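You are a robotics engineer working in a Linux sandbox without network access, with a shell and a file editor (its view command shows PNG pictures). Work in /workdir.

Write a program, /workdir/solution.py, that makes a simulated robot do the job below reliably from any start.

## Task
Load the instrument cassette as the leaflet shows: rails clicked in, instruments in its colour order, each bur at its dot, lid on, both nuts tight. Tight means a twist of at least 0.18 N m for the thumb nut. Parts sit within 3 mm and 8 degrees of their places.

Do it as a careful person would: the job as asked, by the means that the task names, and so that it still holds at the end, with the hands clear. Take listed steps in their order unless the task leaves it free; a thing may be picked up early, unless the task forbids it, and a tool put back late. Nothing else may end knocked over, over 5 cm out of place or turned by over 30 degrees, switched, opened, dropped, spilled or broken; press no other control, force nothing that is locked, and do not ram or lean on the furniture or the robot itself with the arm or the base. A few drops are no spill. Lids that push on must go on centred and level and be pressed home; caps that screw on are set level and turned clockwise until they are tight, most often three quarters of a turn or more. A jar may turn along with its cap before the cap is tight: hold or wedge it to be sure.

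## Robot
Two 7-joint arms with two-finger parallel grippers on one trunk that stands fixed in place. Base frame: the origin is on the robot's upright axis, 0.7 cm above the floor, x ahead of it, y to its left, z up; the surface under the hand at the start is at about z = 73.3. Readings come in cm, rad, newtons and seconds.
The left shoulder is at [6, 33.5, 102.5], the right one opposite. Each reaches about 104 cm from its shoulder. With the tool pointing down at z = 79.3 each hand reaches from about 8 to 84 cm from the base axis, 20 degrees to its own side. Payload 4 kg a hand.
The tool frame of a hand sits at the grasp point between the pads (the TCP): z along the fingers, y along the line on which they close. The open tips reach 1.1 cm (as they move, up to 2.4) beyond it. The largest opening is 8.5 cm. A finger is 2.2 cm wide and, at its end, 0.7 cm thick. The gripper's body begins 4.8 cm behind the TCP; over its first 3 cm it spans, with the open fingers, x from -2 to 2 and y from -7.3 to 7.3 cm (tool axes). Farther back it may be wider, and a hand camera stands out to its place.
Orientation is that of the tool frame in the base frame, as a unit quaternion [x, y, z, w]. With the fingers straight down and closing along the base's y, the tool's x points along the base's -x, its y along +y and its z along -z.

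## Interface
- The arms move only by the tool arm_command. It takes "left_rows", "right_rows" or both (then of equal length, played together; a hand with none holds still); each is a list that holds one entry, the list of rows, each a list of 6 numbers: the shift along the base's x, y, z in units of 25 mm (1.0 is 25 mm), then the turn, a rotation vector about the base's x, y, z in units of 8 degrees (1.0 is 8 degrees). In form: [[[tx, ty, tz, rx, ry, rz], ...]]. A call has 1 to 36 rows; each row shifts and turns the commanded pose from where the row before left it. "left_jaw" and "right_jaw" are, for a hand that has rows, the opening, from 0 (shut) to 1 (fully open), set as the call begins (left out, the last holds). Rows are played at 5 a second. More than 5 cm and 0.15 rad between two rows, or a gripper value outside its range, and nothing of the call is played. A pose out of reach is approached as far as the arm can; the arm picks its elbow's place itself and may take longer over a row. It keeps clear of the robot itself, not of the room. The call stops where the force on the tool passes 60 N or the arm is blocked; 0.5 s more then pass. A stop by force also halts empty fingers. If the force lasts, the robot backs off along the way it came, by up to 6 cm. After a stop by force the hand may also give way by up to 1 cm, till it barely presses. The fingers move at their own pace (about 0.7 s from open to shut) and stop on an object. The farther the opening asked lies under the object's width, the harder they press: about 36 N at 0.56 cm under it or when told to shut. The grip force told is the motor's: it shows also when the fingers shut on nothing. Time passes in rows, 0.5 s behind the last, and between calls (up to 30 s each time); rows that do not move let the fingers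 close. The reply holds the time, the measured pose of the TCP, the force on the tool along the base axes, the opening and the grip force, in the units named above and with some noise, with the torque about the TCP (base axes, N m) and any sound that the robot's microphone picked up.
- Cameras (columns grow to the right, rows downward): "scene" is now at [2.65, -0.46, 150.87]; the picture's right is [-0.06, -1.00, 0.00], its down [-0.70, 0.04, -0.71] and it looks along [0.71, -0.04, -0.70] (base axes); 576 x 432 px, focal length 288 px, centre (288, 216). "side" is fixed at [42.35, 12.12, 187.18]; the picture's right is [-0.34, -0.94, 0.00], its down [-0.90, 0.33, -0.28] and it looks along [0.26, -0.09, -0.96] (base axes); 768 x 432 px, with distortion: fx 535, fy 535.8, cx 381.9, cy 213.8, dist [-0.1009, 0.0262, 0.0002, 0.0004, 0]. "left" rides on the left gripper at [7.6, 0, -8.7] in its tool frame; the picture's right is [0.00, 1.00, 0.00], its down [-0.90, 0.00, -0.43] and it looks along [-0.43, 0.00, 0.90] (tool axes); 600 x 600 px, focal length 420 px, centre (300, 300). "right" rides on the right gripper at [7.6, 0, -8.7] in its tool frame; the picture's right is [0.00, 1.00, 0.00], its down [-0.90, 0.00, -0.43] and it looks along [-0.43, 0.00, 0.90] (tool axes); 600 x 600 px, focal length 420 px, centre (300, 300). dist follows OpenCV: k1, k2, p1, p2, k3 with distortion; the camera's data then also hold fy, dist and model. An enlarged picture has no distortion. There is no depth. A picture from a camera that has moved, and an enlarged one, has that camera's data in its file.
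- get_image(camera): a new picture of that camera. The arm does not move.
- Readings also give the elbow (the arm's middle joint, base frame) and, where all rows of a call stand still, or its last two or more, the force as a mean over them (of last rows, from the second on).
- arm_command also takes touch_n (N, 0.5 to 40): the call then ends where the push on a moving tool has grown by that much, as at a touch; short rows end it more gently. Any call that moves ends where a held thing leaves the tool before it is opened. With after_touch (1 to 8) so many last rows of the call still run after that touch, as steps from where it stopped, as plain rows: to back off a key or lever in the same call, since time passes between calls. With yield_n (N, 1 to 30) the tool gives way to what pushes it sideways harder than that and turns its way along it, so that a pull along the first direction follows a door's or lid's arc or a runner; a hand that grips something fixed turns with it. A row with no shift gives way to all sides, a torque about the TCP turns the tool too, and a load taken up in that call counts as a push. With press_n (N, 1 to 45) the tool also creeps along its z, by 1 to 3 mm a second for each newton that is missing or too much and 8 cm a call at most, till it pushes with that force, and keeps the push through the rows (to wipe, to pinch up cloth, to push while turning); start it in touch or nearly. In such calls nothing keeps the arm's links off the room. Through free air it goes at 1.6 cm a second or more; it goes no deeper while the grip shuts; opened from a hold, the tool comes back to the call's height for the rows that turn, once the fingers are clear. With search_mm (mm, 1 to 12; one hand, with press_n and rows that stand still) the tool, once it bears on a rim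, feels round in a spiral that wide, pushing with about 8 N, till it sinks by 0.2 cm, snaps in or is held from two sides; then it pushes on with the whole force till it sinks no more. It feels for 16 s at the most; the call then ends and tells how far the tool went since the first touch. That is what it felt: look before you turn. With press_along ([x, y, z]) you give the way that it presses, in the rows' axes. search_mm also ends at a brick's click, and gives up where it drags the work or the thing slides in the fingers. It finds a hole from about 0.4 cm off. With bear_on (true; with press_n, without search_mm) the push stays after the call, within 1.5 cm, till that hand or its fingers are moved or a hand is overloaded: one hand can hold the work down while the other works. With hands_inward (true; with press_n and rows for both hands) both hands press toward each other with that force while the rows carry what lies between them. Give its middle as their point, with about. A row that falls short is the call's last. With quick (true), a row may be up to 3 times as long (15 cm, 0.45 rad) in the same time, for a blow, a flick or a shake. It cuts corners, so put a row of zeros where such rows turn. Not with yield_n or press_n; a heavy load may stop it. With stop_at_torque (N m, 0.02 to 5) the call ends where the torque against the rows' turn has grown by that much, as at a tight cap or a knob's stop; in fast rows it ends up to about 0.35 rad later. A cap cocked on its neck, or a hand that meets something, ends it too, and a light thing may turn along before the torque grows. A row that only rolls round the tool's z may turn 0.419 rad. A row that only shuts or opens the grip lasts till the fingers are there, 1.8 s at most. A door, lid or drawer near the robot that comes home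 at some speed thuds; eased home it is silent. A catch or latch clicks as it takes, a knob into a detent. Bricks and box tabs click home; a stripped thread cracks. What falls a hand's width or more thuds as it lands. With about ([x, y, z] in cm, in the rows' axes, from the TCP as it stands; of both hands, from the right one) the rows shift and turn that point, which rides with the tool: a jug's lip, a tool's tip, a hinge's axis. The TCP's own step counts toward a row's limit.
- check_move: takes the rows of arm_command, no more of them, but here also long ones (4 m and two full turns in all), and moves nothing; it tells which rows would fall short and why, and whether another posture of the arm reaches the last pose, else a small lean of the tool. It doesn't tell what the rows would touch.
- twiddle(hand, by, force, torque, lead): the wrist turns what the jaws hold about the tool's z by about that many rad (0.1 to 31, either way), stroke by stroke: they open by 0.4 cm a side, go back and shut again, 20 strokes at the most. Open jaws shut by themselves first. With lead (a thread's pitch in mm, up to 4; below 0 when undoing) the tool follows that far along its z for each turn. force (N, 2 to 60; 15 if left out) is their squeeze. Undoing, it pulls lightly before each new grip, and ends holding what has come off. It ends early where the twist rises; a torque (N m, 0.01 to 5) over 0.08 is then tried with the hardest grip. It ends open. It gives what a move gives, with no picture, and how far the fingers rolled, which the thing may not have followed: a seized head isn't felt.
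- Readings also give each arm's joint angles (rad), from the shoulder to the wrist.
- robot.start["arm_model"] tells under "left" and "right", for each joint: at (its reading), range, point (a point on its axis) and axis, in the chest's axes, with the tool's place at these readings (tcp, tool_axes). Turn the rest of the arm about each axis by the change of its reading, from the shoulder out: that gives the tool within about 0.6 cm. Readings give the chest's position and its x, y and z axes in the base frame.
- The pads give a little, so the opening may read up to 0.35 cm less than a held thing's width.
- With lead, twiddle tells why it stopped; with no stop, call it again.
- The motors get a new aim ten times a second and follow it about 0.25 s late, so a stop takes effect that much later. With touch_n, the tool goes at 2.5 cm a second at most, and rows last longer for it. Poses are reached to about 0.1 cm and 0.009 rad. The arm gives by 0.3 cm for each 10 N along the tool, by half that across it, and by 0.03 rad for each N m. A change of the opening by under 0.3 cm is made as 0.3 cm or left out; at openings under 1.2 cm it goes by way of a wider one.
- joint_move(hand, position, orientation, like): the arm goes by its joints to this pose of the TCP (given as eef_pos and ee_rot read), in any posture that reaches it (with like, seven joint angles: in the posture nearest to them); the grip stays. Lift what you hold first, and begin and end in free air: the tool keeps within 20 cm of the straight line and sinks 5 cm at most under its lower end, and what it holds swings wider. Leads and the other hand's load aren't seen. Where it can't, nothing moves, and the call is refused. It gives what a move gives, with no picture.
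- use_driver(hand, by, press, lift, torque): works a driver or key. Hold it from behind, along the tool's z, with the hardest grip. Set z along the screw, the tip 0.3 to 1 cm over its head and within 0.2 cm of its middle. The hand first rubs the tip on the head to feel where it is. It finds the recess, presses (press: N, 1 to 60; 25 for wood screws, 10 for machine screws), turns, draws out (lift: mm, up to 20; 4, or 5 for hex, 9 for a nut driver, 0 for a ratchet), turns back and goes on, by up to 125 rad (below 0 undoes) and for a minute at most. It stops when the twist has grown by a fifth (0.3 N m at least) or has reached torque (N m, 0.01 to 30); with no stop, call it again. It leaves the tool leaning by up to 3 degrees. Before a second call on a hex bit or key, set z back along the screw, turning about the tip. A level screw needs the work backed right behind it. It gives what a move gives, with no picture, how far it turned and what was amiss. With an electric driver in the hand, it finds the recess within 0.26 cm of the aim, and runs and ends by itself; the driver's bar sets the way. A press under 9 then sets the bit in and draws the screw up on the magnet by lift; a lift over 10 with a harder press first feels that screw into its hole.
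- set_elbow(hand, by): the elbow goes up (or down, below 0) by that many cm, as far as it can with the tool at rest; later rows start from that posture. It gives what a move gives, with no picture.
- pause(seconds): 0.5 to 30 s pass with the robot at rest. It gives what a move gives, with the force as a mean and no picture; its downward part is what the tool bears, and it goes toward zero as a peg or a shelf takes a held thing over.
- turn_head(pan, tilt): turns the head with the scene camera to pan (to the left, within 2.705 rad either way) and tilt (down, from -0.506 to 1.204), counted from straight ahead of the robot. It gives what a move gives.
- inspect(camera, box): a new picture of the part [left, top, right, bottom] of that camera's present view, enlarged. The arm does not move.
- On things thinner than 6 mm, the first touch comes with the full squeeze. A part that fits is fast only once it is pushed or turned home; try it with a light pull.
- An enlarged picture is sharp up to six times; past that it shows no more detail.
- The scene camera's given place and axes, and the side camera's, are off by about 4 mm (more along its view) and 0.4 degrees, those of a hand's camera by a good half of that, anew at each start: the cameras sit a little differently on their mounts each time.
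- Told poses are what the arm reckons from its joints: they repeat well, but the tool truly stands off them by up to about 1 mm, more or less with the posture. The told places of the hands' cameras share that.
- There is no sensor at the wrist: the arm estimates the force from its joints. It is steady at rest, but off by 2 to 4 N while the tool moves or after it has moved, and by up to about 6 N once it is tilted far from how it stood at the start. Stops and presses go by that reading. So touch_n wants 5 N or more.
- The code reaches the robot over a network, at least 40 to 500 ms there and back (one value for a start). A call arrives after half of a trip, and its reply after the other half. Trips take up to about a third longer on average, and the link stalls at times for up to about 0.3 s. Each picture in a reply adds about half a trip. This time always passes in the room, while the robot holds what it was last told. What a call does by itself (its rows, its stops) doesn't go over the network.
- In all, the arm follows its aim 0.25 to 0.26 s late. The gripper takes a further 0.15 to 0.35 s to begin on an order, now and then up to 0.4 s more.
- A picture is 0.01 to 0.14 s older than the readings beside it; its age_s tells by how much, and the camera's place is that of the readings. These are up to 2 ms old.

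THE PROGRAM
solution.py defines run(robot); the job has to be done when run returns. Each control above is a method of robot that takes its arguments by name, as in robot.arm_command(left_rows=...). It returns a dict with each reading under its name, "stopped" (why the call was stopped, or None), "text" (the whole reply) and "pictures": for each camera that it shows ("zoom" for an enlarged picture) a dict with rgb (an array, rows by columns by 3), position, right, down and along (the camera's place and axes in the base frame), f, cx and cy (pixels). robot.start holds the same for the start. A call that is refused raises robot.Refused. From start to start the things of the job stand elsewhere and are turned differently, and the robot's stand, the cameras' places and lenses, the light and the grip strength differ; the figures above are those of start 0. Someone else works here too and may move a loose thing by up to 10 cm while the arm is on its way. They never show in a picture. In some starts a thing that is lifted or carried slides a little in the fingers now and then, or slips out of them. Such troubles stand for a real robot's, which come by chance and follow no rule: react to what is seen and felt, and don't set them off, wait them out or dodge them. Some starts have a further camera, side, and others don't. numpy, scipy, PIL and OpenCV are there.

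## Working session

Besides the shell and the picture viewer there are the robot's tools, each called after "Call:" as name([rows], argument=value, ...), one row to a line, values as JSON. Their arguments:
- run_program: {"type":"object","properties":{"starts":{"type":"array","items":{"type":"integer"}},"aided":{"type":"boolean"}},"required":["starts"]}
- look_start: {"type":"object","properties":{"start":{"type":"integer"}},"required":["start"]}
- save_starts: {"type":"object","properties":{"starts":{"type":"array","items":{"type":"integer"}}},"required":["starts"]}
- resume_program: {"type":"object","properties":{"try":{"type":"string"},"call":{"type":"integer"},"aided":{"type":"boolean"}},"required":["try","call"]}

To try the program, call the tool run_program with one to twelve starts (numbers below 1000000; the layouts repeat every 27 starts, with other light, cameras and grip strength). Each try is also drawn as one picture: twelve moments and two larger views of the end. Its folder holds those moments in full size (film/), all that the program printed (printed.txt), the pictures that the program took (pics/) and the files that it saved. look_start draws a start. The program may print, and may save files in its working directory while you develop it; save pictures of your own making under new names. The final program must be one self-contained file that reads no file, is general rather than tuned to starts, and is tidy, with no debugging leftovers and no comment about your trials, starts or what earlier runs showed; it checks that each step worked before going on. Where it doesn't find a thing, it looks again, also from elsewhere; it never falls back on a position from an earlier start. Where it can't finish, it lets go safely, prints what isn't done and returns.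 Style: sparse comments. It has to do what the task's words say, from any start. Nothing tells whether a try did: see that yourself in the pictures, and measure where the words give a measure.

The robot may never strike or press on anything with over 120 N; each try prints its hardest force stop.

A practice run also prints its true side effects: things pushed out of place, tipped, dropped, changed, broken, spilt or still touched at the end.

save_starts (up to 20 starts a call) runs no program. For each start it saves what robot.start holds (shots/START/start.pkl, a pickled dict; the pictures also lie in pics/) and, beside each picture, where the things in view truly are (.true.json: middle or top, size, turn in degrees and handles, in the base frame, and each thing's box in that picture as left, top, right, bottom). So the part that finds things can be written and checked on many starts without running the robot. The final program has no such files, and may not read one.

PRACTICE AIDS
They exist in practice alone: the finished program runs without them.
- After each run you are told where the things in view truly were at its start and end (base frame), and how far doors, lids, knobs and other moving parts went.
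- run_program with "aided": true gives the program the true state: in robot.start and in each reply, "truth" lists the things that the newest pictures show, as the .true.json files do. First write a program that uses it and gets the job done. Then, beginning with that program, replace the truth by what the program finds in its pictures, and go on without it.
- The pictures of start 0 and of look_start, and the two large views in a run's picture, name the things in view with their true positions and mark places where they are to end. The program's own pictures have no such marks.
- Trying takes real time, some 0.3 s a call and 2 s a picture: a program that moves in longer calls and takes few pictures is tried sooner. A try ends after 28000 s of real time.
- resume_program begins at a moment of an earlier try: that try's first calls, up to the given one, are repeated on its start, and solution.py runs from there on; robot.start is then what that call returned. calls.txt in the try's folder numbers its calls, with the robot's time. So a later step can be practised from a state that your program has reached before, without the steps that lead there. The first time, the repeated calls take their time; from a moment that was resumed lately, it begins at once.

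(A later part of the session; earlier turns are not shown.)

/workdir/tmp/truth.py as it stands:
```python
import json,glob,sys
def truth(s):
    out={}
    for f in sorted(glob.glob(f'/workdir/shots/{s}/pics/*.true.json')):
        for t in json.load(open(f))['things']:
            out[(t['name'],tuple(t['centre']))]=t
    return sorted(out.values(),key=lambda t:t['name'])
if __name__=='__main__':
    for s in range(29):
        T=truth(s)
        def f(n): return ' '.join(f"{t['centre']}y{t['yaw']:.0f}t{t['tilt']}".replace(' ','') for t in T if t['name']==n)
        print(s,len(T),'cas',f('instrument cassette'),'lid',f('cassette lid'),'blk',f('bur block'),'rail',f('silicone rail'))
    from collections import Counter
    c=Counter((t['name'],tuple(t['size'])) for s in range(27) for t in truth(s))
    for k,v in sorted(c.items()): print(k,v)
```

```bash
cd /workdir; python3 -c "
import sys; sys.path.insert(0,'tmp')
from truth import *
import numpy as np
for s in range(27):
    T={t['name']:t for t in truth(s)}
    p=T['blunt probe']; a=np.radians(p['yaw']+90); R=np.array([[np.cos(a),np.sin(a)],[-np.sin(a),np.cos(a)]])
    z0=T['instrument cassette']['foot_top_z'][0]
    o=f\"{s} {p['centre'][:2]} {p['yaw']+90:.0f} |\"
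    for n in ['tapered','diamond','ceramic','coarse sanding','fine sanding','polishing']:
        t=T[n+' bur']; q=R@(np.array(t['centre'][:2])-p['centre'][:2])
        o+=f\" {n[:3]} {q[0]:.1f},{q[1]:.1f},{t['centre'][2]-z0:.1f} t{t['tilt']}|\"
    o+=' '.join(f\"{(R@(np.array(T[n]['centre'][:2])-p['centre'][:2]))[0]:.0f}\" for n in ['groove file','packing spatula','edge lifter','small curette'])
    print(o)
"
cat > solution.py <<'E'
import numpy as np
def run(robot):
    z=[0,0,0,0,0,0]
    r=robot.arm_command(left_rows=[[[-0.4,1,0,0,0,0]]*12],right_rows=[[[-0.5,-0.3,0.3,0,0,0]]*12])
    print(r['text'], list(r['pictures']))
    r=robot.get_image(camera='scene')
    print(r['text'])
    r=robot.inspect(camera='scene',box=[205,115,335,212])
    print(r['text'],{k:(v if k!='rgb' else v.shape) for k,v in r['pictures']['zoom'].items()})
    r=robot.inspect(camera='scene',box=[110,190,230,280])
    r=robot.inspect(camera='scene',box=[220,200,320,280])
    r=robot.inspect(camera='scene',box=[310,190,430,280])
    r=robot.inspect(camera='side',box=[200,0,450,190])
E
```

```text
0 [65.5, -24.0] -7 | tap 11.1,1.0,1.3 t93| dia 14.3,-20.5,0.5 t90| cer 11.1,-11.4,1.2 t83| coa 14.2,-1.5,2.6 t0| fin 14.3,7.0,2.6 t0| pol 11.3,-5.5,1.3 t90|-8 -4 4 8
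1 [60.0, -20.6] -2 | tap 12.4,3.1,1.3 t93| dia 14.2,-14.0,2.5 t0| cer 18.0,-6.6,0.3 t83| coa 14.3,-1.4,2.6 t0| fin 14.3,7.0,2.5 t0| pol 14.2,-5.6,2.6 t0|-8 -4 4 8
2 [59.3, -27.5] 0 | tap 17.3,6.3,0.5 t93| dia 12.2,-14.1,1.3 t90| cer 10.8,-7.2,1.1 t83| coa 11.8,0.0,1.4 t90| fin 14.1,7.1,2.5 t0| pol 16.6,-4.3,1.3 t90|-8 -4 4 8
3 [57.9, -35.4] 0 | tap 17.4,5.2,0.7 t101| dia 14.8,-15.6,2.5 t90| cer 10.2,-12.0,1.2 t83| coa 12.0,1.0,1.5 t90| fin 11.5,8.1,1.4 t90| pol 10.3,-5.8,1.3 t90|-8 -4 4 8
4 [57.6, -30.0] -5 | tap 16.3,4.7,1.3 t93| dia 18.6,-11.0,0.5 t90| cer 10.7,-8.5,1.1 t83| coa 10.9,1.1,1.4 t90| fin 14.1,7.0,2.5 t0| pol 14.2,-5.6,2.6 t0|-8 -4 4 8
5 [60.5, -28.3] -10 | tap 11.1,2.9,1.3 t93| dia 14.3,-13.9,2.5 t0| cer 16.0,-9.0,1.2 t83| coa 11.3,-2.0,1.4 t90| fin 10.3,7.1,1.3 t90| pol 12.5,-6.3,1.3 t90|-8 -4 4 8
6 [58.4, -14.7] 3 | tap 11.6,3.7,1.3 t93| dia 23.1,-15.2,0.5 t90| cer 11.4,-9.3,1.2 t83| coa 11.1,-0.5,1.5 t90| fin 17.1,8.3,0.9 t102| pol 14.2,-5.6,2.6 t0|-8 -4 4 8
7 [65.7, -23.8] -3 | tap 14.3,2.8,2.6 t0| dia 14.3,-18.0,0.5 t90| cer 14.1,-9.9,2.6 t0| coa 10.1,3.0,1.5 t90| fin 14.8,11.6,0.6 t90| pol 14.2,-5.7,2.6 t0|-8 -4 4 8
8 [58.3, -35.9] -1 | tap 11.7,2.7,1.3 t93| dia 10.5,-11.3,1.3 t90| cer 14.2,-9.8,2.6 t0| coa 16.0,-3.1,1.5 t90| fin 16.3,6.1,1.4 t90| pol 14.2,-5.6,2.6 t0|-8 -4 4 8
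9 [58.0, -32.4] -2 | tap 11.0,4.5,1.3 t93| dia 16.6,-17.0,1.3 t90| cer 8.4,-11.8,1.2 t83| coa 14.3,-1.3,2.6 t0| fin 11.5,8.2,1.4 t90| pol 9.4,-1.1,1.3 t90|-8 -4 4 8
10 [65.3, -23.9] -4 | tap 14.1,2.9,2.5 t0| dia 17.3,-13.8,0.5 t90| cer 10.3,-12.2,1.1 t83| coa 14.2,-1.3,2.6 t0| fin 13.8,8.9,2.5 t90| pol 10.8,-2.9,1.3 t90|-8 -4 4 8
11 [62.5, -23.5] 0 | tap 11.5,1.7,1.3 t93| dia 9.5,-11.8,1.3 t90| cer 16.1,-9.3,1.1 t83| coa 14.2,-1.5,2.5 t0| fin 14.2,6.9,2.5 t0| pol 11.7,-6.6,1.3 t90|-8 -4 4 8
12 [59.1, -31.5] 2 | tap 12.1,3.0,1.3 t93| dia 19.4,-18.6,0.5 t90| cer 12.3,-10.7,1.1 t83| coa 14.2,-2.5,2.7 t0| fin 17.8,4.3,0.5 t90| pol 10.1,-7.6,1.3 t90|-8 -4 4 8
13 [65.7, -26.4] 6 | tap 10.8,1.0,1.3 t93| dia 11.7,-13.6,1.3 t90| cer 18.7,-11.9,0.3 t83| coa 10.4,3.1,1.4 t90| fin 11.9,4.5,1.3 t90| pol 21.6,-3.2,0.5 t90|-8 -4 4 8
14 [66.3, -35.5] -2 | tap 14.2,2.6,2.5 t0| dia 24.3,-19.7,0.5 t90| cer 10.1,-11.2,1.1 t83| coa 22.7,-6.2,0.6 t90| fin 11.4,11.4,0.5 t90| pol 11.0,-8.3,1.3 t90|-8 -4 4 8
15 [60.8, -26.8] -6 | tap 12.2,1.1,1.3 t93| dia 18.9,-14.3,0.5 t90| cer 14.2,-9.9,2.6 t0| coa 14.2,-1.5,2.6 t0| fin 18.6,6.5,0.6 t90| pol 16.0,-7.6,1.3 t90|-8 -4 4 8
16 [61.8, -21.9] 3 | tap 17.5,2.4,0.5 t93| dia 18.7,-13.7,0.5 t90| cer 12.4,-11.1,1.2 t83| coa 14.2,-1.4,2.6 t0| fin 14.2,10.6,0.8 t101| pol 18.4,-4.6,0.5 t90|-8 -4 4 8
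17 [65.2, -25.3] 6 | tap 12.4,1.2,1.3 t93| dia 12.2,-17.4,0.8 t102| cer 9.3,-11.5,1.2 t83| coa 16.4,-0.9,1.5 t90| fin 14.2,10.8,0.6 t90| pol 12.1,-7.5,1.3 t90|-8 -4 4 8
18 [61.6, -12.3] 5 | tap 11.3,0.8,1.3 t93| dia 8.6,-11.8,1.3 t90| cer 14.2,-9.7,2.6 t0| coa 19.4,-2.4,0.7 t90| fin 8.9,9.9,1.4 t90| pol 10.8,-6.4,1.3 t90|-8 -4 4 8
19 [66.3, -35.3] 4 | tap 12.1,4.2,1.4 t93| dia 11.2,-14.5,1.3 t90| cer 11.8,-8.5,1.2 t83| coa 15.1,1.5,2.7 t90| fin 20.5,6.3,0.6 t90| pol 10.4,-3.8,1.3 t90|-8 -4 4 8
20 [59.3, -18.5] 0 | tap 14.1,2.9,2.5 t0| dia 14.0,-17.9,0.5 t90| cer 12.6,-7.7,1.1 t83| coa 17.1,-3.2,0.8 t99| fin 10.7,5.5,1.3 t90| pol 14.2,-5.5,2.5 t0|-8 -4 4 8
21 [58.1, -31.9] 0 | tap 14.2,2.8,2.6 t0| dia 12.2,-15.8,1.3 t90| cer 9.1,-12.2,1.2 t83| coa 21.6,-1.9,0.7 t90| fin 8.4,7.8,1.4 t90| pol 11.7,-5.7,1.3 t90|-8 -4 4 8
22 [64.7, -20.2] 2 | tap 14.2,2.7,2.5 t0| dia 12.3,-16.8,1.3 t90| cer 11.2,-11.9,1.1 t83| coa 11.6,-3.1,1.4 t90| fin 11.0,4.9,1.3 t90| pol 12.0,-7.2,1.3 t90|-8 -4 4 8
23 [65.2, -26.0] 2 | tap 14.2,2.8,2.5 t0| dia 13.1,-15.8,2.5 t4| cer 14.3,-9.8,2.5 t0| coa 11.8,-2.2,1.4 t90| fin 15.4,12.2,0.5 t90| pol 11.0,-6.7,1.3 t90|-8 -4 4 8
24 [61.0, -18.6] -6 | tap 14.3,2.9,2.6 t0| dia 12.0,-20.0,0.5 t90| cer 12.6,-10.5,1.2 t83| coa 17.0,-2.4,0.9 t100| fin 16.7,8.2,1.4 t90| pol 10.5,-6.9,1.3 t90|-8 -4 4 8
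25 [65.8, -29.2] -1 | tap 14.2,2.7,2.5 t0| dia 9.2,-16.4,1.3 t90| cer 12.4,-11.9,1.2 t83| coa 11.9,-1.5,1.4 t90| fin 12.0,6.7,1.3 t90| pol 14.2,-5.7,2.6 t0|-8 -4 4 8
26 [60.9, -29.7] -4 | tap 11.8,4.7,1.6 t111| dia 16.9,-13.8,0.8 t102| cer 7.5,-10.4,1.1 t83| coa 14.1,-1.4,2.6 t0| fin 14.2,6.9,2.5 t0| pol 10.6,-7.4,1.3 t90|-8 -4 4 8
```

Call:
run_program(starts=[0], aided=true)

```text
start 0: the program ran to its end; ended at 5 s after 7 calls; force stops 0; side effects: none; picture: runs/003_start0/film.png
truly, at the start (base frame, cm): instrument cassette middle [67.0, 2.4, 75.1], turned -99.0 degrees; tapered bur middle [76.6, -24.4, 74.6], turned 36.0 degrees; diamond bur middle [77.2, -46.1, 73.8], turned 73.0 degrees; ceramic bur middle [75.1, -36.7, 74.5], turned -53.0 degrees; coarse sanding bur middle [79.4, -27.2, 75.9], turned -97.0 degrees; fine sanding bur middle [80.5, -18.8, 75.9], turned -97.0 degrees; polishing bur middle [76.1, -30.8, 74.6], turned -137.0 degrees; bur block middle [62.7, -40.6, 74.9], turned -158.0 degrees; blunt probe middle [65.5, -24.0, 75.3], turned -97.0 degrees; small curette middle [73.4, -25.0, 75.3], turned -97.0 degrees; groove file middle [57.6, -23.0, 75.3], turned -97.0 degrees; edge lifter middle [69.5, -24.5, 75.3], turned -97.0 degrees; packing spatula middle [61.5, -23.5, 75.3], turned -97.0 degrees; cassette lid middle [78.6, 34.8, 76.7], turned -97.0 degrees; silicone rail middle [63.2, 40.3, 75.0], turned -7.0 degrees; silicone rail middle [68.0, 39.7, 75.0], turned -7.0 degrees
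truly, at the end (base frame, cm): instrument cassette middle [67.0, 2.4, 75.1], turned -99.0 degrees; tapered bur middle [76.6, -24.4, 74.6], turned 36.0 degrees; diamond bur middle [77.2, -46.1, 73.8], turned 73.0 degrees; ceramic bur middle [75.1, -36.7, 74.5], turned -53.0 degrees; coarse sanding bur middle [79.4, -27.2, 75.9], turned -97.0 degrees; fine sanding bur middle [80.5, -18.8, 75.9], turned -97.0 degrees; polishing bur middle [76.1, -30.8, 74.6], turned -137.0 degrees; bur block middle [62.7, -40.6, 74.9], turned -158.0 degrees; blunt probe middle [65.5, -24.0, 75.3], turned -97.0 degrees; small curette middle [73.4, -25.0, 75.3], turned -97.0 degrees; groove file middle [57.6, -23.0, 75.3], turned -97.0 degrees; edge lifter middle [69.5, -24.5, 75.3], turned -97.0 degrees; packing spatula middle [61.5, -23.5, 75.3], turned -97.0 degrees; cassette lid middle [78.6, 34.8, 76.7], turned -97.0 degrees; silicone rail middle [63.2, 40.3, 75.0], turned -7.0 degrees; silicone rail middle [68.0, 39.7, 75.0], turned -7.0 degrees
time: 4.5
left_eef_pos: [31.91, 43.65, 106.79]
left_ee_rot: [0.0, 1.0, -0.002, 0.001]
left_contact_force: [0.5, -0.9, -0.5]
left_ft_torque: [0.14, -0.03, -0.13]
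left_gripper_width: 8.53
left_grip_force: 0.0
left_joint angles: [-1.689, 0.543, -1.922, 1.826, 0.504, 1.524, 2.833]
left_elbow: [2.1, 53.89, 138.81]
right_eef_pos: [41.24, -46.3, 106.12]
right_ee_rot: [0.0, 1.0, 0.0, 0.001]
right_contact_force: [1.4, 1.2, 0.4]
right_ft_torque: [-0.34, 0.21, -0.08]
right_gripper_width: 8.53
right_grip_force: 0.1
right_joint angles: [0.63, 0.335, 1.351, 1.655, -0.332, 1.419, -2.381]
right_elbow: [18.31, -25.4, 142.01]
left joints allow a turn about the tool's z of: [0.873, -6.283]
right joints allow a turn about the tool's z of: [1.396, -5.76]
chest position: [-0.01, 0.0, 102.46]
chest axes: [[1.0, 0.0, 0.0], [0.0, 1.0, 0.0], [0.0, 0.0, 1.0]]
head pan, tilt: [-0.056, 0.777] []
taken
4.43 times; it has an f, cx and cy of its own {'position': array([  2.65,  -0.45, 150.87]), 'right': array([-0.0554, -0.9985,  0.    ]), 'down': array([-0.6997,  0.0388, -0.7133]), 'along': array([ 0.7122, -0.0395, -0.7008]), 'f': 1277.0, 'cx': 367.8, 'cy': 448.6, 'age_s': 0.046, 'rgb': (432, 576, 3)}
```

```bash
cd /workdir; ls -R runs | head -60; cat runs/003_start0/calls.txt
```

```text
runs:
003_start0

runs/003_start0:
calls.txt
film
film.png
pics
printed.txt
solution.py

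runs/003_start0/film:
00_0s.png
01_0s.png
02_0s.png
03_5s.png
04_5s.png
05_5s.png
06_5s.png
07_5s.png
08_5s.png
09_5s.png
10_5s.png
11_5s.png

runs/003_start0/pics:
000_left.json
000_left.png
000_right.json
000_right.png
000_scene.json
000_scene.png
000_side.json
000_side.png
002_scene.json
002_scene.png
003_zoom.json
003_zoom.png
004_zoom.json
004_zoom.png
005_zoom.json
005_zoom.png
006_zoom.json
006_zoom.png
007_zoom.json
007_zoom.png
1 4.5 s arm_command
2 4.5 s get_image
3 4.7 s inspect
4 4.8 s inspect
5 4.9 s inspect
6 5.0 s inspect
7 5.1 s inspect
```

View /workdir/runs/003_start0/film.png

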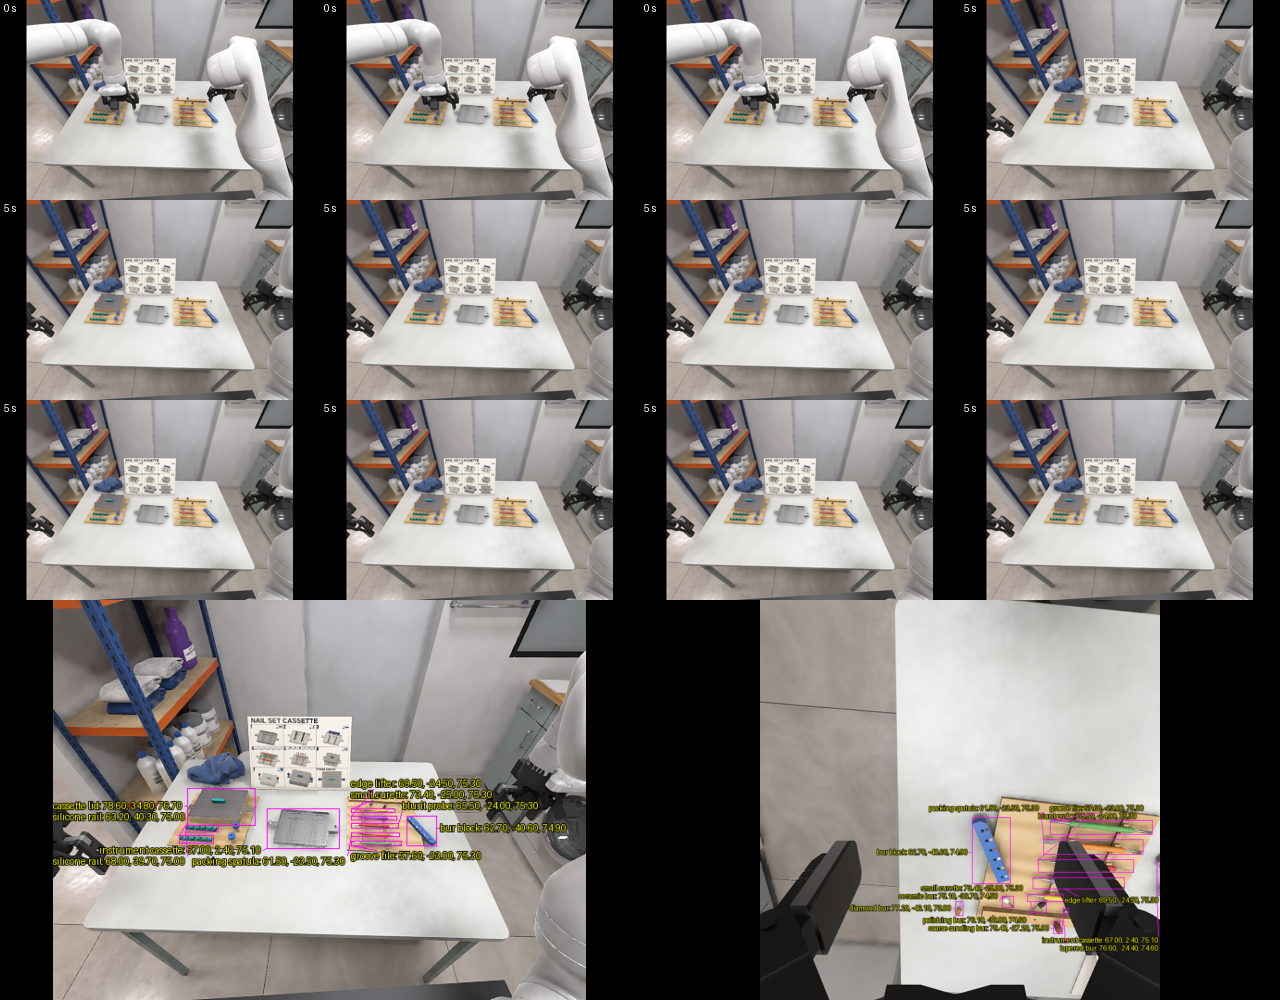

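```bash
cd /workdir; cat > tmp/mont.py <<'E'
import sys,cv2,numpy as np,os
def mont(files,out,cols=2,size=None,label=True):
    ims=[]
    for f in files:
        im=cv2.imread(f) if isinstance(f,str) else f
        if size: im=cv2.resize(im,None,fx=size/im.shape[1],fy=size/im.shape[1],interpolation=cv2.INTER_AREA if size<im.shape[1] else cv2.INTER_CUBIC)
        if label and isinstance(f,str): cv2.putText(im,os.path.basename(f)[:-4],(4,14),0,0.45,(0,0,255),1)
        ims.append(im)
    H=max(i.shape[0] for i in ims);W=max(i.shape[1] for i in ims)
    rows=-(-len(ims)//cols)
    g=np.zeros((H*rows,W*cols,3),np.uint8)
    for k,i in enumerate(ims): g[k//cols*H:k//cols*H+i.shape[0],k%cols*W:k%cols*W+i.shape[1]]=i
    cv2.imwrite(out,g)
if __name__=='__main__':
    mont(sys.argv[4:],sys.argv[1],int(sys.argv[2]),int(sys.argv[3]))
E
python3 tmp/mont.py tmp/m.png 2 800 runs/003_start0/pics/00[3456]_zoom.png
```

```text
(no output)
```

View /workdir/tmp/m.png

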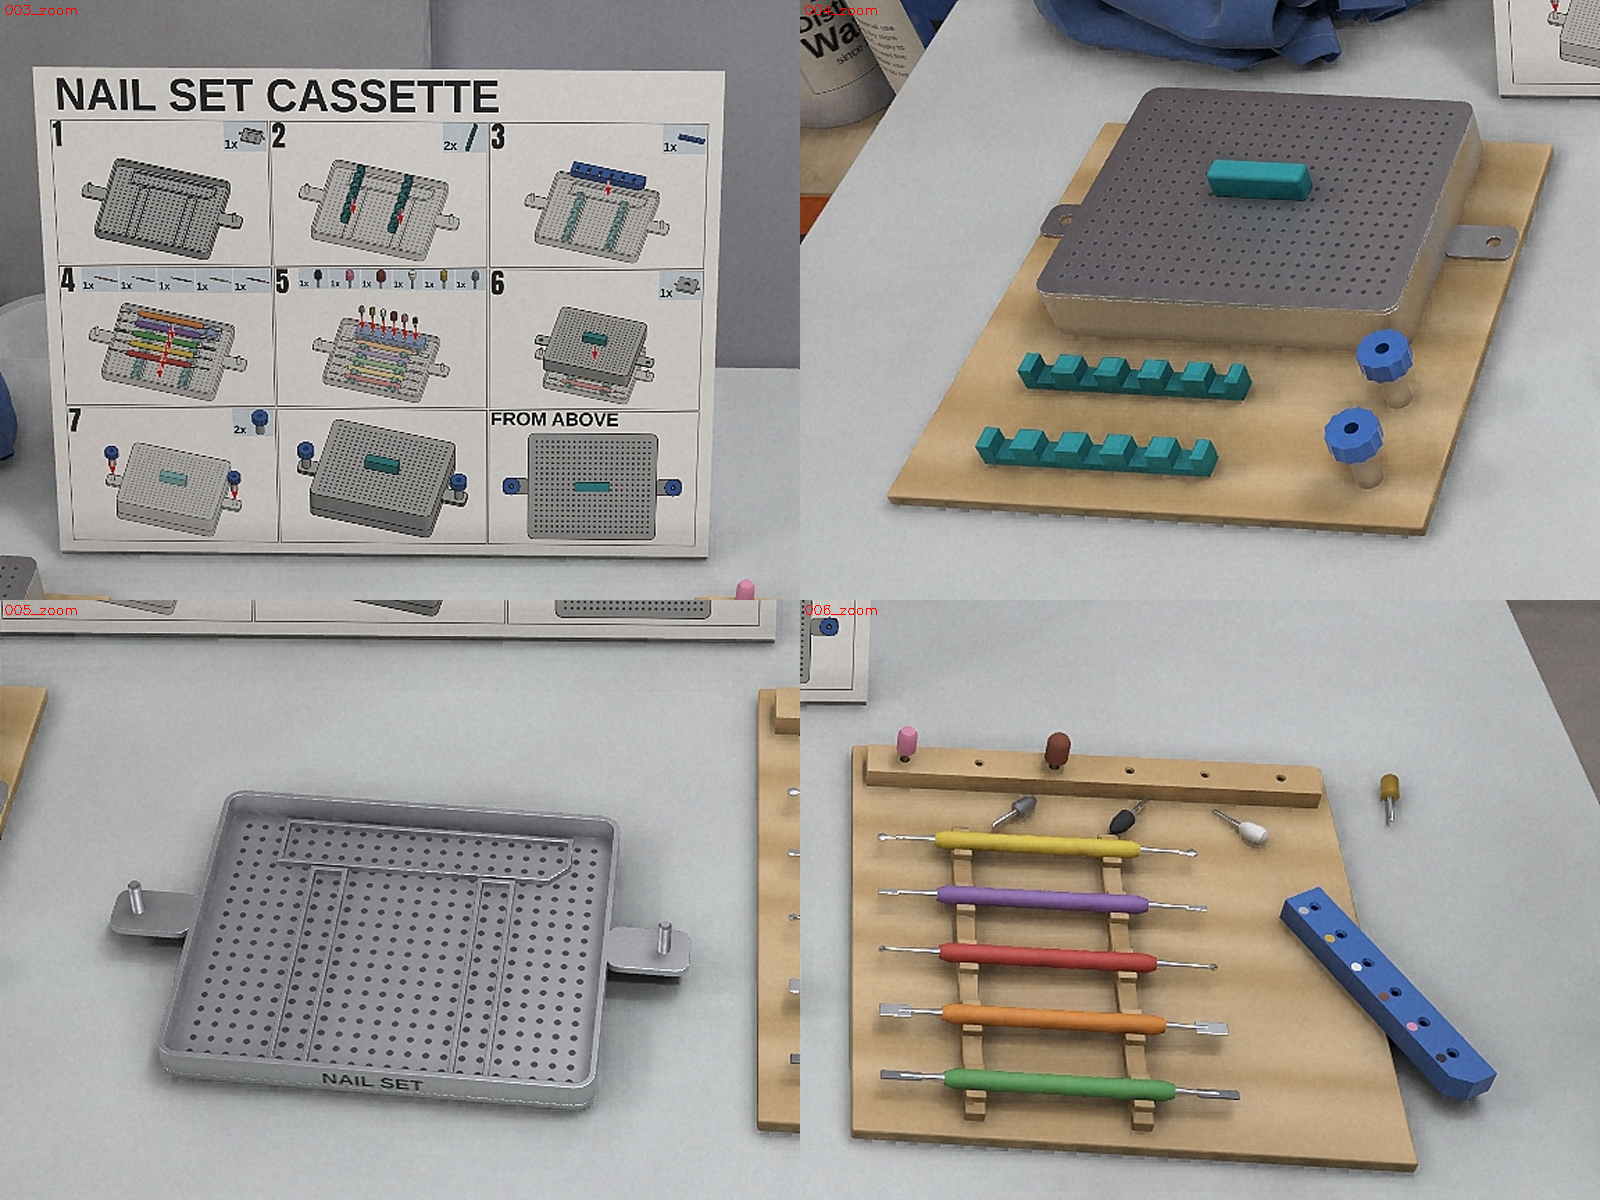

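```bash
cd /workdir; cat > solution.py <<'E'
import numpy as np
def proj(p,X):
    d=np.asarray(X,float)-p['position']
    return np.array([p['cx']+p['f']*(d@p['right'])/(d@p['along']),p['cy']+p['f']*(d@p['down'])/(d@p['along'])])
def run(robot):
    T={t['name']:t for t in robot.start['truth']}
    print(robot.start['truth'][0])
    r=robot.arm_command(left_rows=[[[-0.4,1.2,0,0,0,0]]*12],right_rows=[[[-0.6,-0.8,0.3,0,0,0]]*12])
    p=robot.start['pictures']['scene']
    c=(np.array(T['cassette lid']['centre'])+T['small curette']['centre'])/2+[20,0,13]
    for X in (c,T['bur block']['centre'],T['instrument cassette']['centre']):
        u,v=proj(p,X)
        robot.inspect(camera='scene',box=[u-48,v-36,u+48,v+36])
E
```

```text
(no output)
```

Call:
run_program(starts=[1,2,3,7,27,100,5000,77777], aided=true)

```text
start 1: the program ran to its end; ended at 5 s after 4 calls; force stops 0; side effects: none; picture: runs/004_start1/film.png
truly, at the start (base frame, cm): instrument cassette middle [61.2, 10.3, 75.1], turned -78.0 degrees; tapered bur middle [72.5, -17.9, 74.6], turned -166.0 degrees; diamond bur middle [73.7, -35.1, 75.8], turned -92.0 degrees; ceramic bur middle [77.8, -27.8, 73.6], turned 33.0 degrees; coarse sanding bur middle [74.2, -22.5, 75.9], turned -92.0 degrees; fine sanding bur middle [74.5, -14.1, 75.8], turned -92.0 degrees; polishing bur middle [74.0, -26.7, 75.9], turned -92.0 degrees; bur block middle [62.3, -38.6, 74.7], turned 148.0 degrees; blunt probe middle [60.0, -20.6, 75.3], turned -92.0 degrees; small curette middle [68.0, -20.8, 75.3], turned -92.0 degrees; groove file middle [52.0, -20.3, 75.3], turned -92.0 degrees; edge lifter middle [64.0, -20.7, 75.3], turned -92.0 degrees; packing spatula middle [56.0, -20.4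, 75.3], turned -92.0 degrees; cassette lid middle [70.8, 40.4, 76.6], turned -93.0 degrees; silicone rail middle [55.0, 44.6, 75.0], turned -3.0 degrees; silicone rail middle [59.8, 44.4, 75.0], turned -3.0 degrees
truly, at the end (base frame, cm): instrument cassette middle [61.2, 10.3, 75.1], turned -78.0 degrees; tapered bur middle [72.5, -17.9, 74.6], turned -166.0 degrees; diamond bur middle [73.7, -35.1, 75.8], turned -92.0 degrees; ceramic bur middle [77.8, -27.8, 73.6], turned 33.0 degrees; coarse sanding bur middle [74.2, -22.5, 75.9], turned -92.0 degrees; fine sanding bur middle [74.5, -14.1, 75.8], turned -92.0 degrees; polishing bur middle [74.0, -26.7, 75.9], turned -92.0 degrees; bur block middle [62.3, -38.6, 74.7], turned 148.0 degrees; blunt probe middle [60.0, -20.6, 75.3], turned -92.0 degrees; small curette middle [68.0, -20.8, 75.3], turned -92.0 degrees; groove file middle [52.0, -20.3, 75.3], turned -92.0 degrees; edge lifter middle [64.0, -20.7, 75.3], turned -92.0 degrees; packing spatula middle [56.0, -20.4, 75.3], turned -92.0 degrees; cassette lid middle [70.8, 40.4, 76.6], turned -93.0 degrees; silicone rail middle [55.0, 44.6, 75.0], turned -3.0 degrees; silicone rail middle [59.8, 44.4, 75.0], turned -3.0 degrees
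{'name': 'instrument cassette', 'centre': [61.2, 10.3, 75.1], 'size': [26.6, 16.0, 3.6], 'yaw': -78.0, 'tilt': 0, 'foot_top_z': [73.3, 76.9]}

start 2: the program ran to its end; ended at 6 s after 4 calls; force stops 0; side effects: none; picture: runs/004_start2/film.png
truly, at the start (base frame, cm): instrument cassette middle [53.9, 2.6, 75.4], turned -88.0 degrees; tapered bur middle [76.6, -21.2, 74.1], turned 19.0 degrees; diamond bur middle [71.5, -41.6, 74.9], turned 177.0 degrees; ceramic bur middle [70.1, -34.7, 74.7], turned 44.0 degrees; coarse sanding bur middle [71.1, -27.5, 75.0], turned 180.0 degrees; fine sanding bur middle [73.4, -20.4, 76.1], turned -90.0 degrees; polishing bur middle [75.9, -31.8, 74.9], turned -150.0 degrees; bur block middle [61.3, -44.7, 75.1], turned 38.0 degrees; blunt probe middle [59.3, -27.5, 75.6], turned -90.0 degrees; small curette middle [67.3, -27.4, 75.6], turned -90.0 degrees; groove file middle [51.3, -27.5, 75.6], turned -90.0 degrees; edge lifter middle [63.3, -27.4, 75.6], turned -90.0 degrees; packing spatula middle [55.3, -27.5, 75.6], turned -90.0 degrees; cassette lid middle [67.0, 33.5, 76.9], turned -90.0 degrees; silicone rail middle [46.6, 38.6, 74.8], turned -179.0 degrees; silicone rail middle [55.8, 36.9, 75.3], turned 0.0 degrees
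truly, at the end (base frame, cm): instrument cassette middle [53.9, 2.6, 75.4], turned -88.0 degrees; tapered bur middle [76.6, -21.2, 74.1], turned 19.0 degrees; diamond bur middle [71.5, -41.6, 74.9], turned 177.0 degrees; ceramic bur middle [70.1, -34.7, 74.7], turned 44.0 degrees; coarse sanding bur middle [71.1, -27.5, 75.0], turned 180.0 degrees; fine sanding bur middle [73.4, -20.4, 76.1], turned -90.0 degrees; polishing bur middle [75.9, -31.8, 74.9], turned -150.0 degrees; bur block middle [61.3, -44.7, 75.1], turned 38.0 degrees; blunt probe middle [59.3, -27.5, 75.6], turned -90.0 degrees; small curette middle [67.3, -27.4, 75.6], turned -90.0 degrees; groove file middle [51.3, -27.5, 75.6], turned -90.0 degrees; edge lifter middle [63.3, -27.4, 75.6], turned -90.0 degrees; packing spatula middle [55.3, -27.5, 75.6], turned -90.0 degrees; cassette lid middle [67.0, 33.5, 76.9], turned -90.0 degrees; silicone rail middle [46.6, 38.6, 74.8], turned -179.0 degrees; silicone rail middle [55.8, 36.9, 75.3], turned 0.0 degrees
{'name': 'instrument cassette', 'centre': [53.9, 2.6, 75.4], 'size': [26.6, 16.0, 3.6], 'yaw': -88.0, 'tilt': 0, 'foot_top_z': [73.6, 77.2]}

start 3: the program ran to its end; ended at 6 s after 4 calls; force stops 0; side effects: none; picture: runs/004_start3/film.png
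truly, at the start (base frame, cm): instrument cassette middle [57.2, -2.7, 76.6], turned -101.0 degrees; tapered bur middle [75.3, -30.2, 75.5], turned 39.0 degrees; diamond bur middle [72.7, -51.0, 77.3], turned 80.0 degrees; ceramic bur middle [68.1, -47.4, 76.0], turned 91.0 degrees; coarse sanding bur middle [69.9, -34.4, 76.3], turned -173.0 degrees; fine sanding bur middle [69.4, -27.3, 76.2], turned -7.0 degrees; polishing bur middle [68.2, -41.2, 76.1], turned -124.0 degrees; bur block middle [57.1, -48.4, 76.4], turned 9.0 degrees; blunt probe middle [57.9, -35.4, 76.8], turned -90.0 degrees; small curette middle [65.9, -35.4, 76.8], turned -90.0 degrees; groove file middle [49.9, -35.3, 76.8], turned -90.0 degrees; edge lifter middle [61.9, -35.4, 76.8], turned -90.0 degrees; packing spatula middle [53.9, -35.3, 76.8], turned -90.0 degrees; cassette lid middle [69.3, 28.1, 78.2], turned -89.0 degrees; silicone rail middle [53.2, 31.3, 76.5], turned 1.0 degrees; silicone rail middle [56.3, 33.7, 76.2], turned -6.0 degrees
truly, at the end (base frame, cm): instrument cassette middle [57.2, -2.7, 76.6], turned -101.0 degrees; tapered bur middle [75.3, -30.2, 75.5], turned 39.0 degrees; diamond bur middle [72.7, -51.0, 77.3], turned 80.0 degrees; ceramic bur middle [68.1, -47.4, 76.0], turned 91.0 degrees; coarse sanding bur middle [69.9, -34.4, 76.3], turned -173.0 degrees; fine sanding bur middle [69.4, -27.3, 76.2], turned -7.0 degrees; polishing bur middle [68.2, -41.2, 76.1], turned -124.0 degrees; bur block middle [57.1, -48.4, 76.4], turned 9.0 degrees; blunt probe middle [57.9, -35.4, 76.8], turned -90.0 degrees; small curette middle [65.9, -35.4, 76.8], turned -90.0 degrees; groove file middle [49.9, -35.3, 76.8], turned -90.0 degrees; edge lifter middle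 [61.9, -35.4, 76.8], turned -90.0 degrees; packing spatula middle [53.9, -35.3, 76.8], turned -90.0 degrees; cassette lid middle [69.3, 28.1, 78.2], turned -89.0 degrees; silicone rail middle [53.2, 31.3, 76.5], turned 1.0 degrees; silicone rail middle [56.3, 33.7, 76.2], turned -6.0 degrees
{'name': 'instrument cassette', 'centre': [57.2, -2.7, 76.6], 'size': [26.6, 16.0, 3.6], 'yaw': -101.0, 'tilt': 0, 'foot_top_z': [74.8, 78.4]}

start 7: the program ran to its end; ended at 4 s after 4 calls; force stops 0; side effects: none; picture: runs/004_start7/film.png
truly, at the start (base frame, cm): instrument cassette middle [64.0, 6.9, 76.3], turned -102.0 degrees; tapered bur middle [80.1, -21.8, 77.1], turned -93.0 degrees; diamond bur middle [79.0, -42.5, 75.0], turned -108.0 degrees; ceramic bur middle [79.3, -34.4, 77.1], turned -93.0 degrees; coarse sanding bur middle [75.9, -21.3, 76.0], turned -2.0 degrees; fine sanding bur middle [81.1, -13.0, 75.1], turned -105.0 degrees; polishing bur middle [79.6, -30.2, 77.1], turned -93.0 degrees; bur block middle [65.5, -39.8, 76.1], turned -14.0 degrees; blunt probe middle [65.7, -23.8, 76.5], turned -93.0 degrees; small curette middle [73.7, -24.2, 76.5], turned -93.0 degrees; groove file middle [57.7, -23.3, 76.5], turned -93.0 degrees; edge lifter middle [69.7, -24.0, 76.5], turned -93.0 degrees; packing spatula middle [61.7, -23.5, 76.5], turned -93.0 degrees; cassette lid middle [78.6, 39.2, 77.9], turned -93.0 degrees; silicone rail middle [55.7, 49.8, 75.1], turned 162.0 degrees; silicone rail middle [65.6, 47.3, 75.9], turned -167.0 degrees
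truly, at the end (base frame, cm): instrument cassette middle [64.0, 6.9, 76.3], turned -102.0 degrees; tapered bur middle [80.1, -21.8, 77.1], turned -93.0 degrees; diamond bur middle [79.0, -42.5, 75.0], turned -108.0 degrees; ceramic bur middle [79.3, -34.4, 77.1], turned -93.0 degrees; coarse sanding bur middle [75.9, -21.3, 76.0], turned -2.0 degrees; fine sanding bur middle [81.1, -13.0, 75.1], turned -105.0 degrees; polishing bur middle [79.6, -30.2, 77.1], turned -93.0 degrees; bur block middle [65.5, -39.8, 76.1], turned -14.0 degrees; blunt probe middle [65.7, -23.8, 76.5], turned -93.0 degrees; small curette middle [73.7, -24.2, 76.5], turned -93.0 degrees; groove file middle [57.7, -23.3, 76.5], turned -93.0 degrees; edge lifter middle [69.7, -24.0, 76.5], turned -93.0 degrees; packing spatula middle [61.7, -23.5, 76.5], turned -93.0 degrees; cassette lid middle [78.6, 39.2, 77.9], turned -93.0 degrees; silicone rail middle [55.7, 49.8, 75.1], turned 162.0 degrees; silicone rail middle [65.6, 47.3, 75.9], turned -167.0 degrees
{'name': 'instrument cassette', 'centre': [64.0, 6.9, 76.3], 'size': [26.6, 16.0, 3.6], 'yaw': -102.0, 'tilt': 0, 'foot_top_z': [74.5, 78.1]}

start 27: the program ran to its end; ended at 4 s after 4 calls; force stops 0; side effects: none; picture: runs/004_start27/film.png
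truly, at the start (base frame, cm): instrument cassette middle [67.0, 2.4, 76.8], turned -99.0 degrees; tapered bur middle [76.6, -24.4, 76.3], turned 36.0 degrees; diamond bur middle [77.2, -46.1, 75.5], turned 73.0 degrees; ceramic bur middle [75.1, -36.7, 76.1], turned -53.0 degrees; coarse sanding bur middle [79.4, -27.2, 77.5], turned -97.0 degrees; fine sanding bur middle [80.5, -18.8, 77.5], turned -97.0 degrees; polishing bur middle [76.1, -30.8, 76.3], turned -137.0 degrees; bur block middle [62.7, -40.6, 76.5], turned -158.0 degrees; blunt probe middle [65.5, -24.0, 77.0], turned -97.0 degrees; small curette middle [73.4, -25.0, 77.0], turned -97.0 degrees; groove file middle [57.6, -23.0, 77.0], turned -97.0 degrees; edge lifter middle [69.5, -24.5, 77.0], turned -97.0 degrees; packing spatula middle [61.5, -23.5, 77.0], turned -97.0 degrees; cassette lid middle [78.6, 34.8, 78.3], turned -97.0 degrees; silicone rail middle [63.2, 40.3, 76.7], turned -7.0 degrees; silicone rail middle [68.0, 39.7, 76.7], turned -7.0 degrees
truly, at the end (base frame, cm): instrument cassette middle [67.0, 2.4, 76.8], turned -99.0 degrees; tapered bur middle [76.6, -24.4, 76.3], turned 36.0 degrees; diamond bur middle [77.2, -46.1, 75.5], turned 73.0 degrees; ceramic bur middle [75.1, -36.7, 76.1], turned -53.0 degrees; coarse sanding bur middle [79.4, -27.2, 77.5], turned -97.0 degrees; fine sanding bur middle [80.5, -18.8, 77.5], turned -97.0 degrees; polishing bur middle [76.1, -30.8, 76.3], turned -137.0 degrees; bur block middle [62.7, -40.6, 76.5], turned -158.0 degrees; blunt probe middle [65.5, -24.0, 77.0], turned -97.0 degrees; small curette middle [73.4, -25.0, 77.0], turned -97.0 degrees; groove file middle [57.6, -23.0, 77.0], turned -97.0 degrees; edge lifter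 middle [69.5, -24.5, 77.0], turned -97.0 degrees; packing spatula middle [61.5, -23.5, 77.0], turned -97.0 degrees; cassette lid middle [78.6, 34.8, 78.3], turned -97.0 degrees; silicone rail middle [63.2, 40.3, 76.7], turned -7.0 degrees; silicone rail middle [68.0, 39.7, 76.7], turned -7.0 degrees
{'name': 'instrument cassette', 'centre': [67.0, 2.4, 76.8], 'size': [26.6, 16.0, 3.6], 'yaw': -99.0, 'tilt': 0, 'foot_top_z': [75.0, 78.6]}

start 100: the program ran to its end; ended at 3 s after 4 calls; force stops 0; side effects: none; picture: runs/004_start100/film.png
truly, at the start (base frame, cm): instrument cassette middle [63.6, -7.3, 75.2], turned -91.0 degrees; tapered bur middle [78.1, -30.3, 74.7], turned 30.0 degrees; diamond bur middle [78.5, -49.0, 74.7], turned -66.0 degrees; ceramic bur middle [78.7, -43.0, 74.5], turned 7.0 degrees; coarse sanding bur middle [81.3, -32.7, 76.0], turned 47.0 degrees; fine sanding bur middle [86.3, -27.6, 73.9], turned -163.0 degrees; polishing bur middle [76.9, -38.4, 74.7], turned 50.0 degrees; bur block middle [69.3, -51.3, 74.9], turned -171.0 degrees; blunt probe middle [66.3, -35.3, 75.4], turned -86.0 degrees; small curette middle [74.3, -34.8, 75.4], turned -86.0 degrees; groove file middle [58.3, -35.8, 75.4], turned -86.0 degrees; edge lifter middle [70.3, -35.0, 75.4], turned -86.0 degrees; packing spatula middle [62.3, -35.5, 75.4], turned -86.0 degrees; cassette lid middle [75.1, 29.0, 76.7], turned -91.0 degrees; silicone rail middle [54.3, 35.8, 74.5], turned 179.0 degrees; silicone rail middle [64.0, 32.8, 75.1], turned -1.0 degrees
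truly, at the end (base frame, cm): instrument cassette middle [63.6, -7.3, 75.2], turned -91.0 degrees; tapered bur middle [78.1, -30.3, 74.7], turned 30.0 degrees; diamond bur middle [78.5, -49.0, 74.7], turned -66.0 degrees; ceramic bur middle [78.7, -43.0, 74.5], turned 7.0 degrees; coarse sanding bur middle [81.3, -32.7, 76.0], turned 47.0 degrees; fine sanding bur middle [86.3, -27.6, 73.9], turned -163.0 degrees; polishing bur middle [76.9, -38.4, 74.7], turned 50.0 degrees; bur block middle [69.3, -51.3, 74.9], turned -171.0 degrees; blunt probe middle [66.3, -35.3, 75.4], turned -86.0 degrees; small curette middle [74.3, -34.8, 75.4], turned -86.0 degrees; groove file middle [58.3, -35.8, 75.4], turned -86.0 degrees; edge lifter middle [70.3, -35.0, 75.4], turned -86.0 degrees; packing spatula middle [62.3, -35.5, 75.4], turned -86.0 degrees; cassette lid middle [75.1, 29.0, 76.7], turned -91.0 degrees; silicone rail middle [54.3, 35.8, 74.5], turned 179.0 degrees; silicone rail middle [64.0, 32.8, 75.1], turned -1.0 degrees
{'name': 'instrument cassette', 'centre': [63.6, -7.3, 75.2], 'size': [26.6, 16.0, 3.6], 'yaw': -91.0, 'tilt': 0, 'foot_top_z': [73.4, 77.0]}

start 5000: the program ran to its end; ended at 5 s after 4 calls; force stops 0; side effects: none; picture: runs/004_start5000/film.png
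truly, at the start (base frame, cm): instrument cassette middle [62.8, -0.3, 75.2], turned -110.0 degrees; tapered bur middle [71.9, -27.4, 74.7], turned 169.0 degrees; diamond bur middle [72.2, -44.5, 76.0], turned -100.0 degrees; ceramic bur middle [74.7, -39.9, 74.6], turned 8.0 degrees; coarse sanding bur middle [71.3, -32.2, 74.9], turned 48.0 degrees; fine sanding bur middle [71.9, -23.1, 74.8], turned -36.0 degrees; polishing bur middle [71.7, -36.7, 74.7], turned -25.0 degrees; bur block middle [58.1, -41.9, 75.0], turned -10.0 degrees; blunt probe middle [60.5, -28.3, 75.4], turned -100.0 degrees; small curette middle [68.4, -29.6, 75.4], turned -100.0 degrees; groove file middle [52.6, -27.0, 75.4], turned -100.0 degrees; edge lifter middle [64.4, -29.0, 75.4], turned -100.0 degrees; packing spatula middle [56.5, -27.6, 75.4], turned -100.0 degrees; cassette lid middle [73.6, 30.3, 76.8], turned -98.0 degrees; silicone rail middle [52.4, 34.2, 74.5], turned 172.0 degrees; silicone rail middle [63.0, 35.3, 75.1], turned -8.0 degrees
truly, at the end (base frame, cm): instrument cassette middle [62.8, -0.3, 75.2], turned -110.0 degrees; diamond bur middle [72.2, -44.5, 76.0], turned -100.0 degrees; ceramic bur middle [74.7, -39.9, 74.6], turned 8.0 degrees; coarse sanding bur middle [71.3, -32.2, 74.9], turned 48.0 degrees; fine sanding bur middle [71.9, -23.1, 74.8], turned -36.0 degrees; polishing bur middle [71.7, -36.7, 74.7], turned -25.0 degrees; bur block middle [58.1, -41.9, 75.0], turned -10.0 degrees; blunt probe middle [60.5, -28.3, 75.4], turned -100.0 degrees; small curette middle [68.4, -29.6, 75.4], turned -100.0 degrees; groove file middle [52.6, -27.0, 75.4], turned -100.0 degrees; edge lifter middle [64.4, -29.0, 75.4], turned -100.0 degrees;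 packing spatula middle [56.5, -27.6, 75.4], turned -100.0 degrees; cassette lid middle [73.6, 30.3, 76.8], turned -98.0 degrees; silicone rail middle [52.4, 34.2, 74.5], turned 172.0 degrees; silicone rail middle [63.0, 35.3, 75.1], turned -8.0 degrees; thumb nut middle [56.4, 22.6, 76.2], turned 172.0 degrees
{'name': 'instrument cassette', 'centre': [62.8, -0.3, 75.2], 'size': [26.6, 16.0, 3.6], 'yaw': -110.0, 'tilt': 0, 'foot_top_z': [73.4, 77.0]}

start 77777: the program ran to its end; ended at 5 s after 4 calls; force stops 0; side effects: none; picture: runs/004_start77777/film.png
truly, at the start (base frame, cm): instrument cassette middle [58.2, 6.7, 74.9], turned -84.0 degrees; tapered bur middle [77.4, -22.8, 74.4], turned 4.0 degrees; diamond bur middle [79.1, -41.3, 73.9], turned 41.0 degrees; ceramic bur middle [75.7, -35.7, 74.2], turned -84.0 degrees; coarse sanding bur middle [81.6, -24.5, 74.5], turned -166.0 degrees; fine sanding bur middle [78.2, -13.1, 73.6], turned -93.0 degrees; polishing bur middle [78.0, -31.5, 74.4], turned -12.0 degrees; bur block middle [66.8, -40.0, 74.6], turned -152.0 degrees; blunt probe middle [65.2, -25.3, 75.1], turned -84.0 degrees; small curette middle [73.2, -24.5, 75.1], turned -84.0 degrees; groove file middle [57.3, -26.2, 75.1], turned -84.0 degrees; edge lifter middle [69.2, -24.9, 75.1], turned -84.0 degrees; packing spatula middle [61.3, -25.7, 75.1], turned -84.0 degrees; cassette lid middle [67.0, 36.1, 76.4], turned -84.0 degrees; silicone rail middle [42.9, 40.3, 73.7], turned 16.0 degrees; silicone rail middle [55.5, 38.4, 74.8], turned 6.0 degrees
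truly, at the end (base frame, cm): instrument cassette middle [58.2, 6.7, 74.9], turned -84.0 degrees; tapered bur middle [77.4, -22.8, 74.4], turned 4.0 degrees; diamond bur middle [79.1, -41.3, 73.9], turned 41.0 degrees; ceramic bur middle [75.7, -35.7, 74.2], turned -84.0 degrees; coarse sanding bur middle [81.6, -24.5, 74.5], turned -166.0 degrees; fine sanding bur middle [78.2, -13.1, 73.6], turned -93.0 degrees; polishing bur middle [78.0, -31.5, 74.4], turned -12.0 degrees; bur block middle [66.8, -40.0, 74.6], turned -152.0 degrees; blunt probe middle [65.2, -25.3, 75.1], turned -84.0 degrees; small curette middle [73.2, -24.5, 75.1], turned -84.0 degrees; groove file middle [57.3, -26.2, 75.1], turned -84.0 degrees; edge lifter middle [69.2, -24.9, 75.1], turned -84.0 degrees; packing spatula middle [61.3, -25.7, 75.1], turned -84.0 degrees; cassette lid middle [67.0, 36.1, 76.4], turned -84.0 degrees; silicone rail middle [42.9, 40.3, 73.7], turned 16.0 degrees; silicone rail middle [55.5, 38.4, 74.8], turned 6.0 degrees
{'name': 'instrument cassette', 'centre': [58.2, 6.7, 74.9], 'size': [26.6, 16.0, 3.6], 'yaw': -84.0, 'tilt': 0, 'foot_top_z': [73.1, 76.7]}
```

```bash
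cd /workdir; python3 tmp/mont.py tmp/m.png 3 576 runs/004_start*/pics/002_zoom.png; python3 -c "
import sys;sys.path.insert(0,'tmp')
from mont import *
import glob
mont([cv2.imread(f)[100:332,150:430] for f in sorted(glob.glob('runs/004_start*/pics/003_zoom.png'))],'tmp/m2.png',4,420)"
```

```text
(no output)
```

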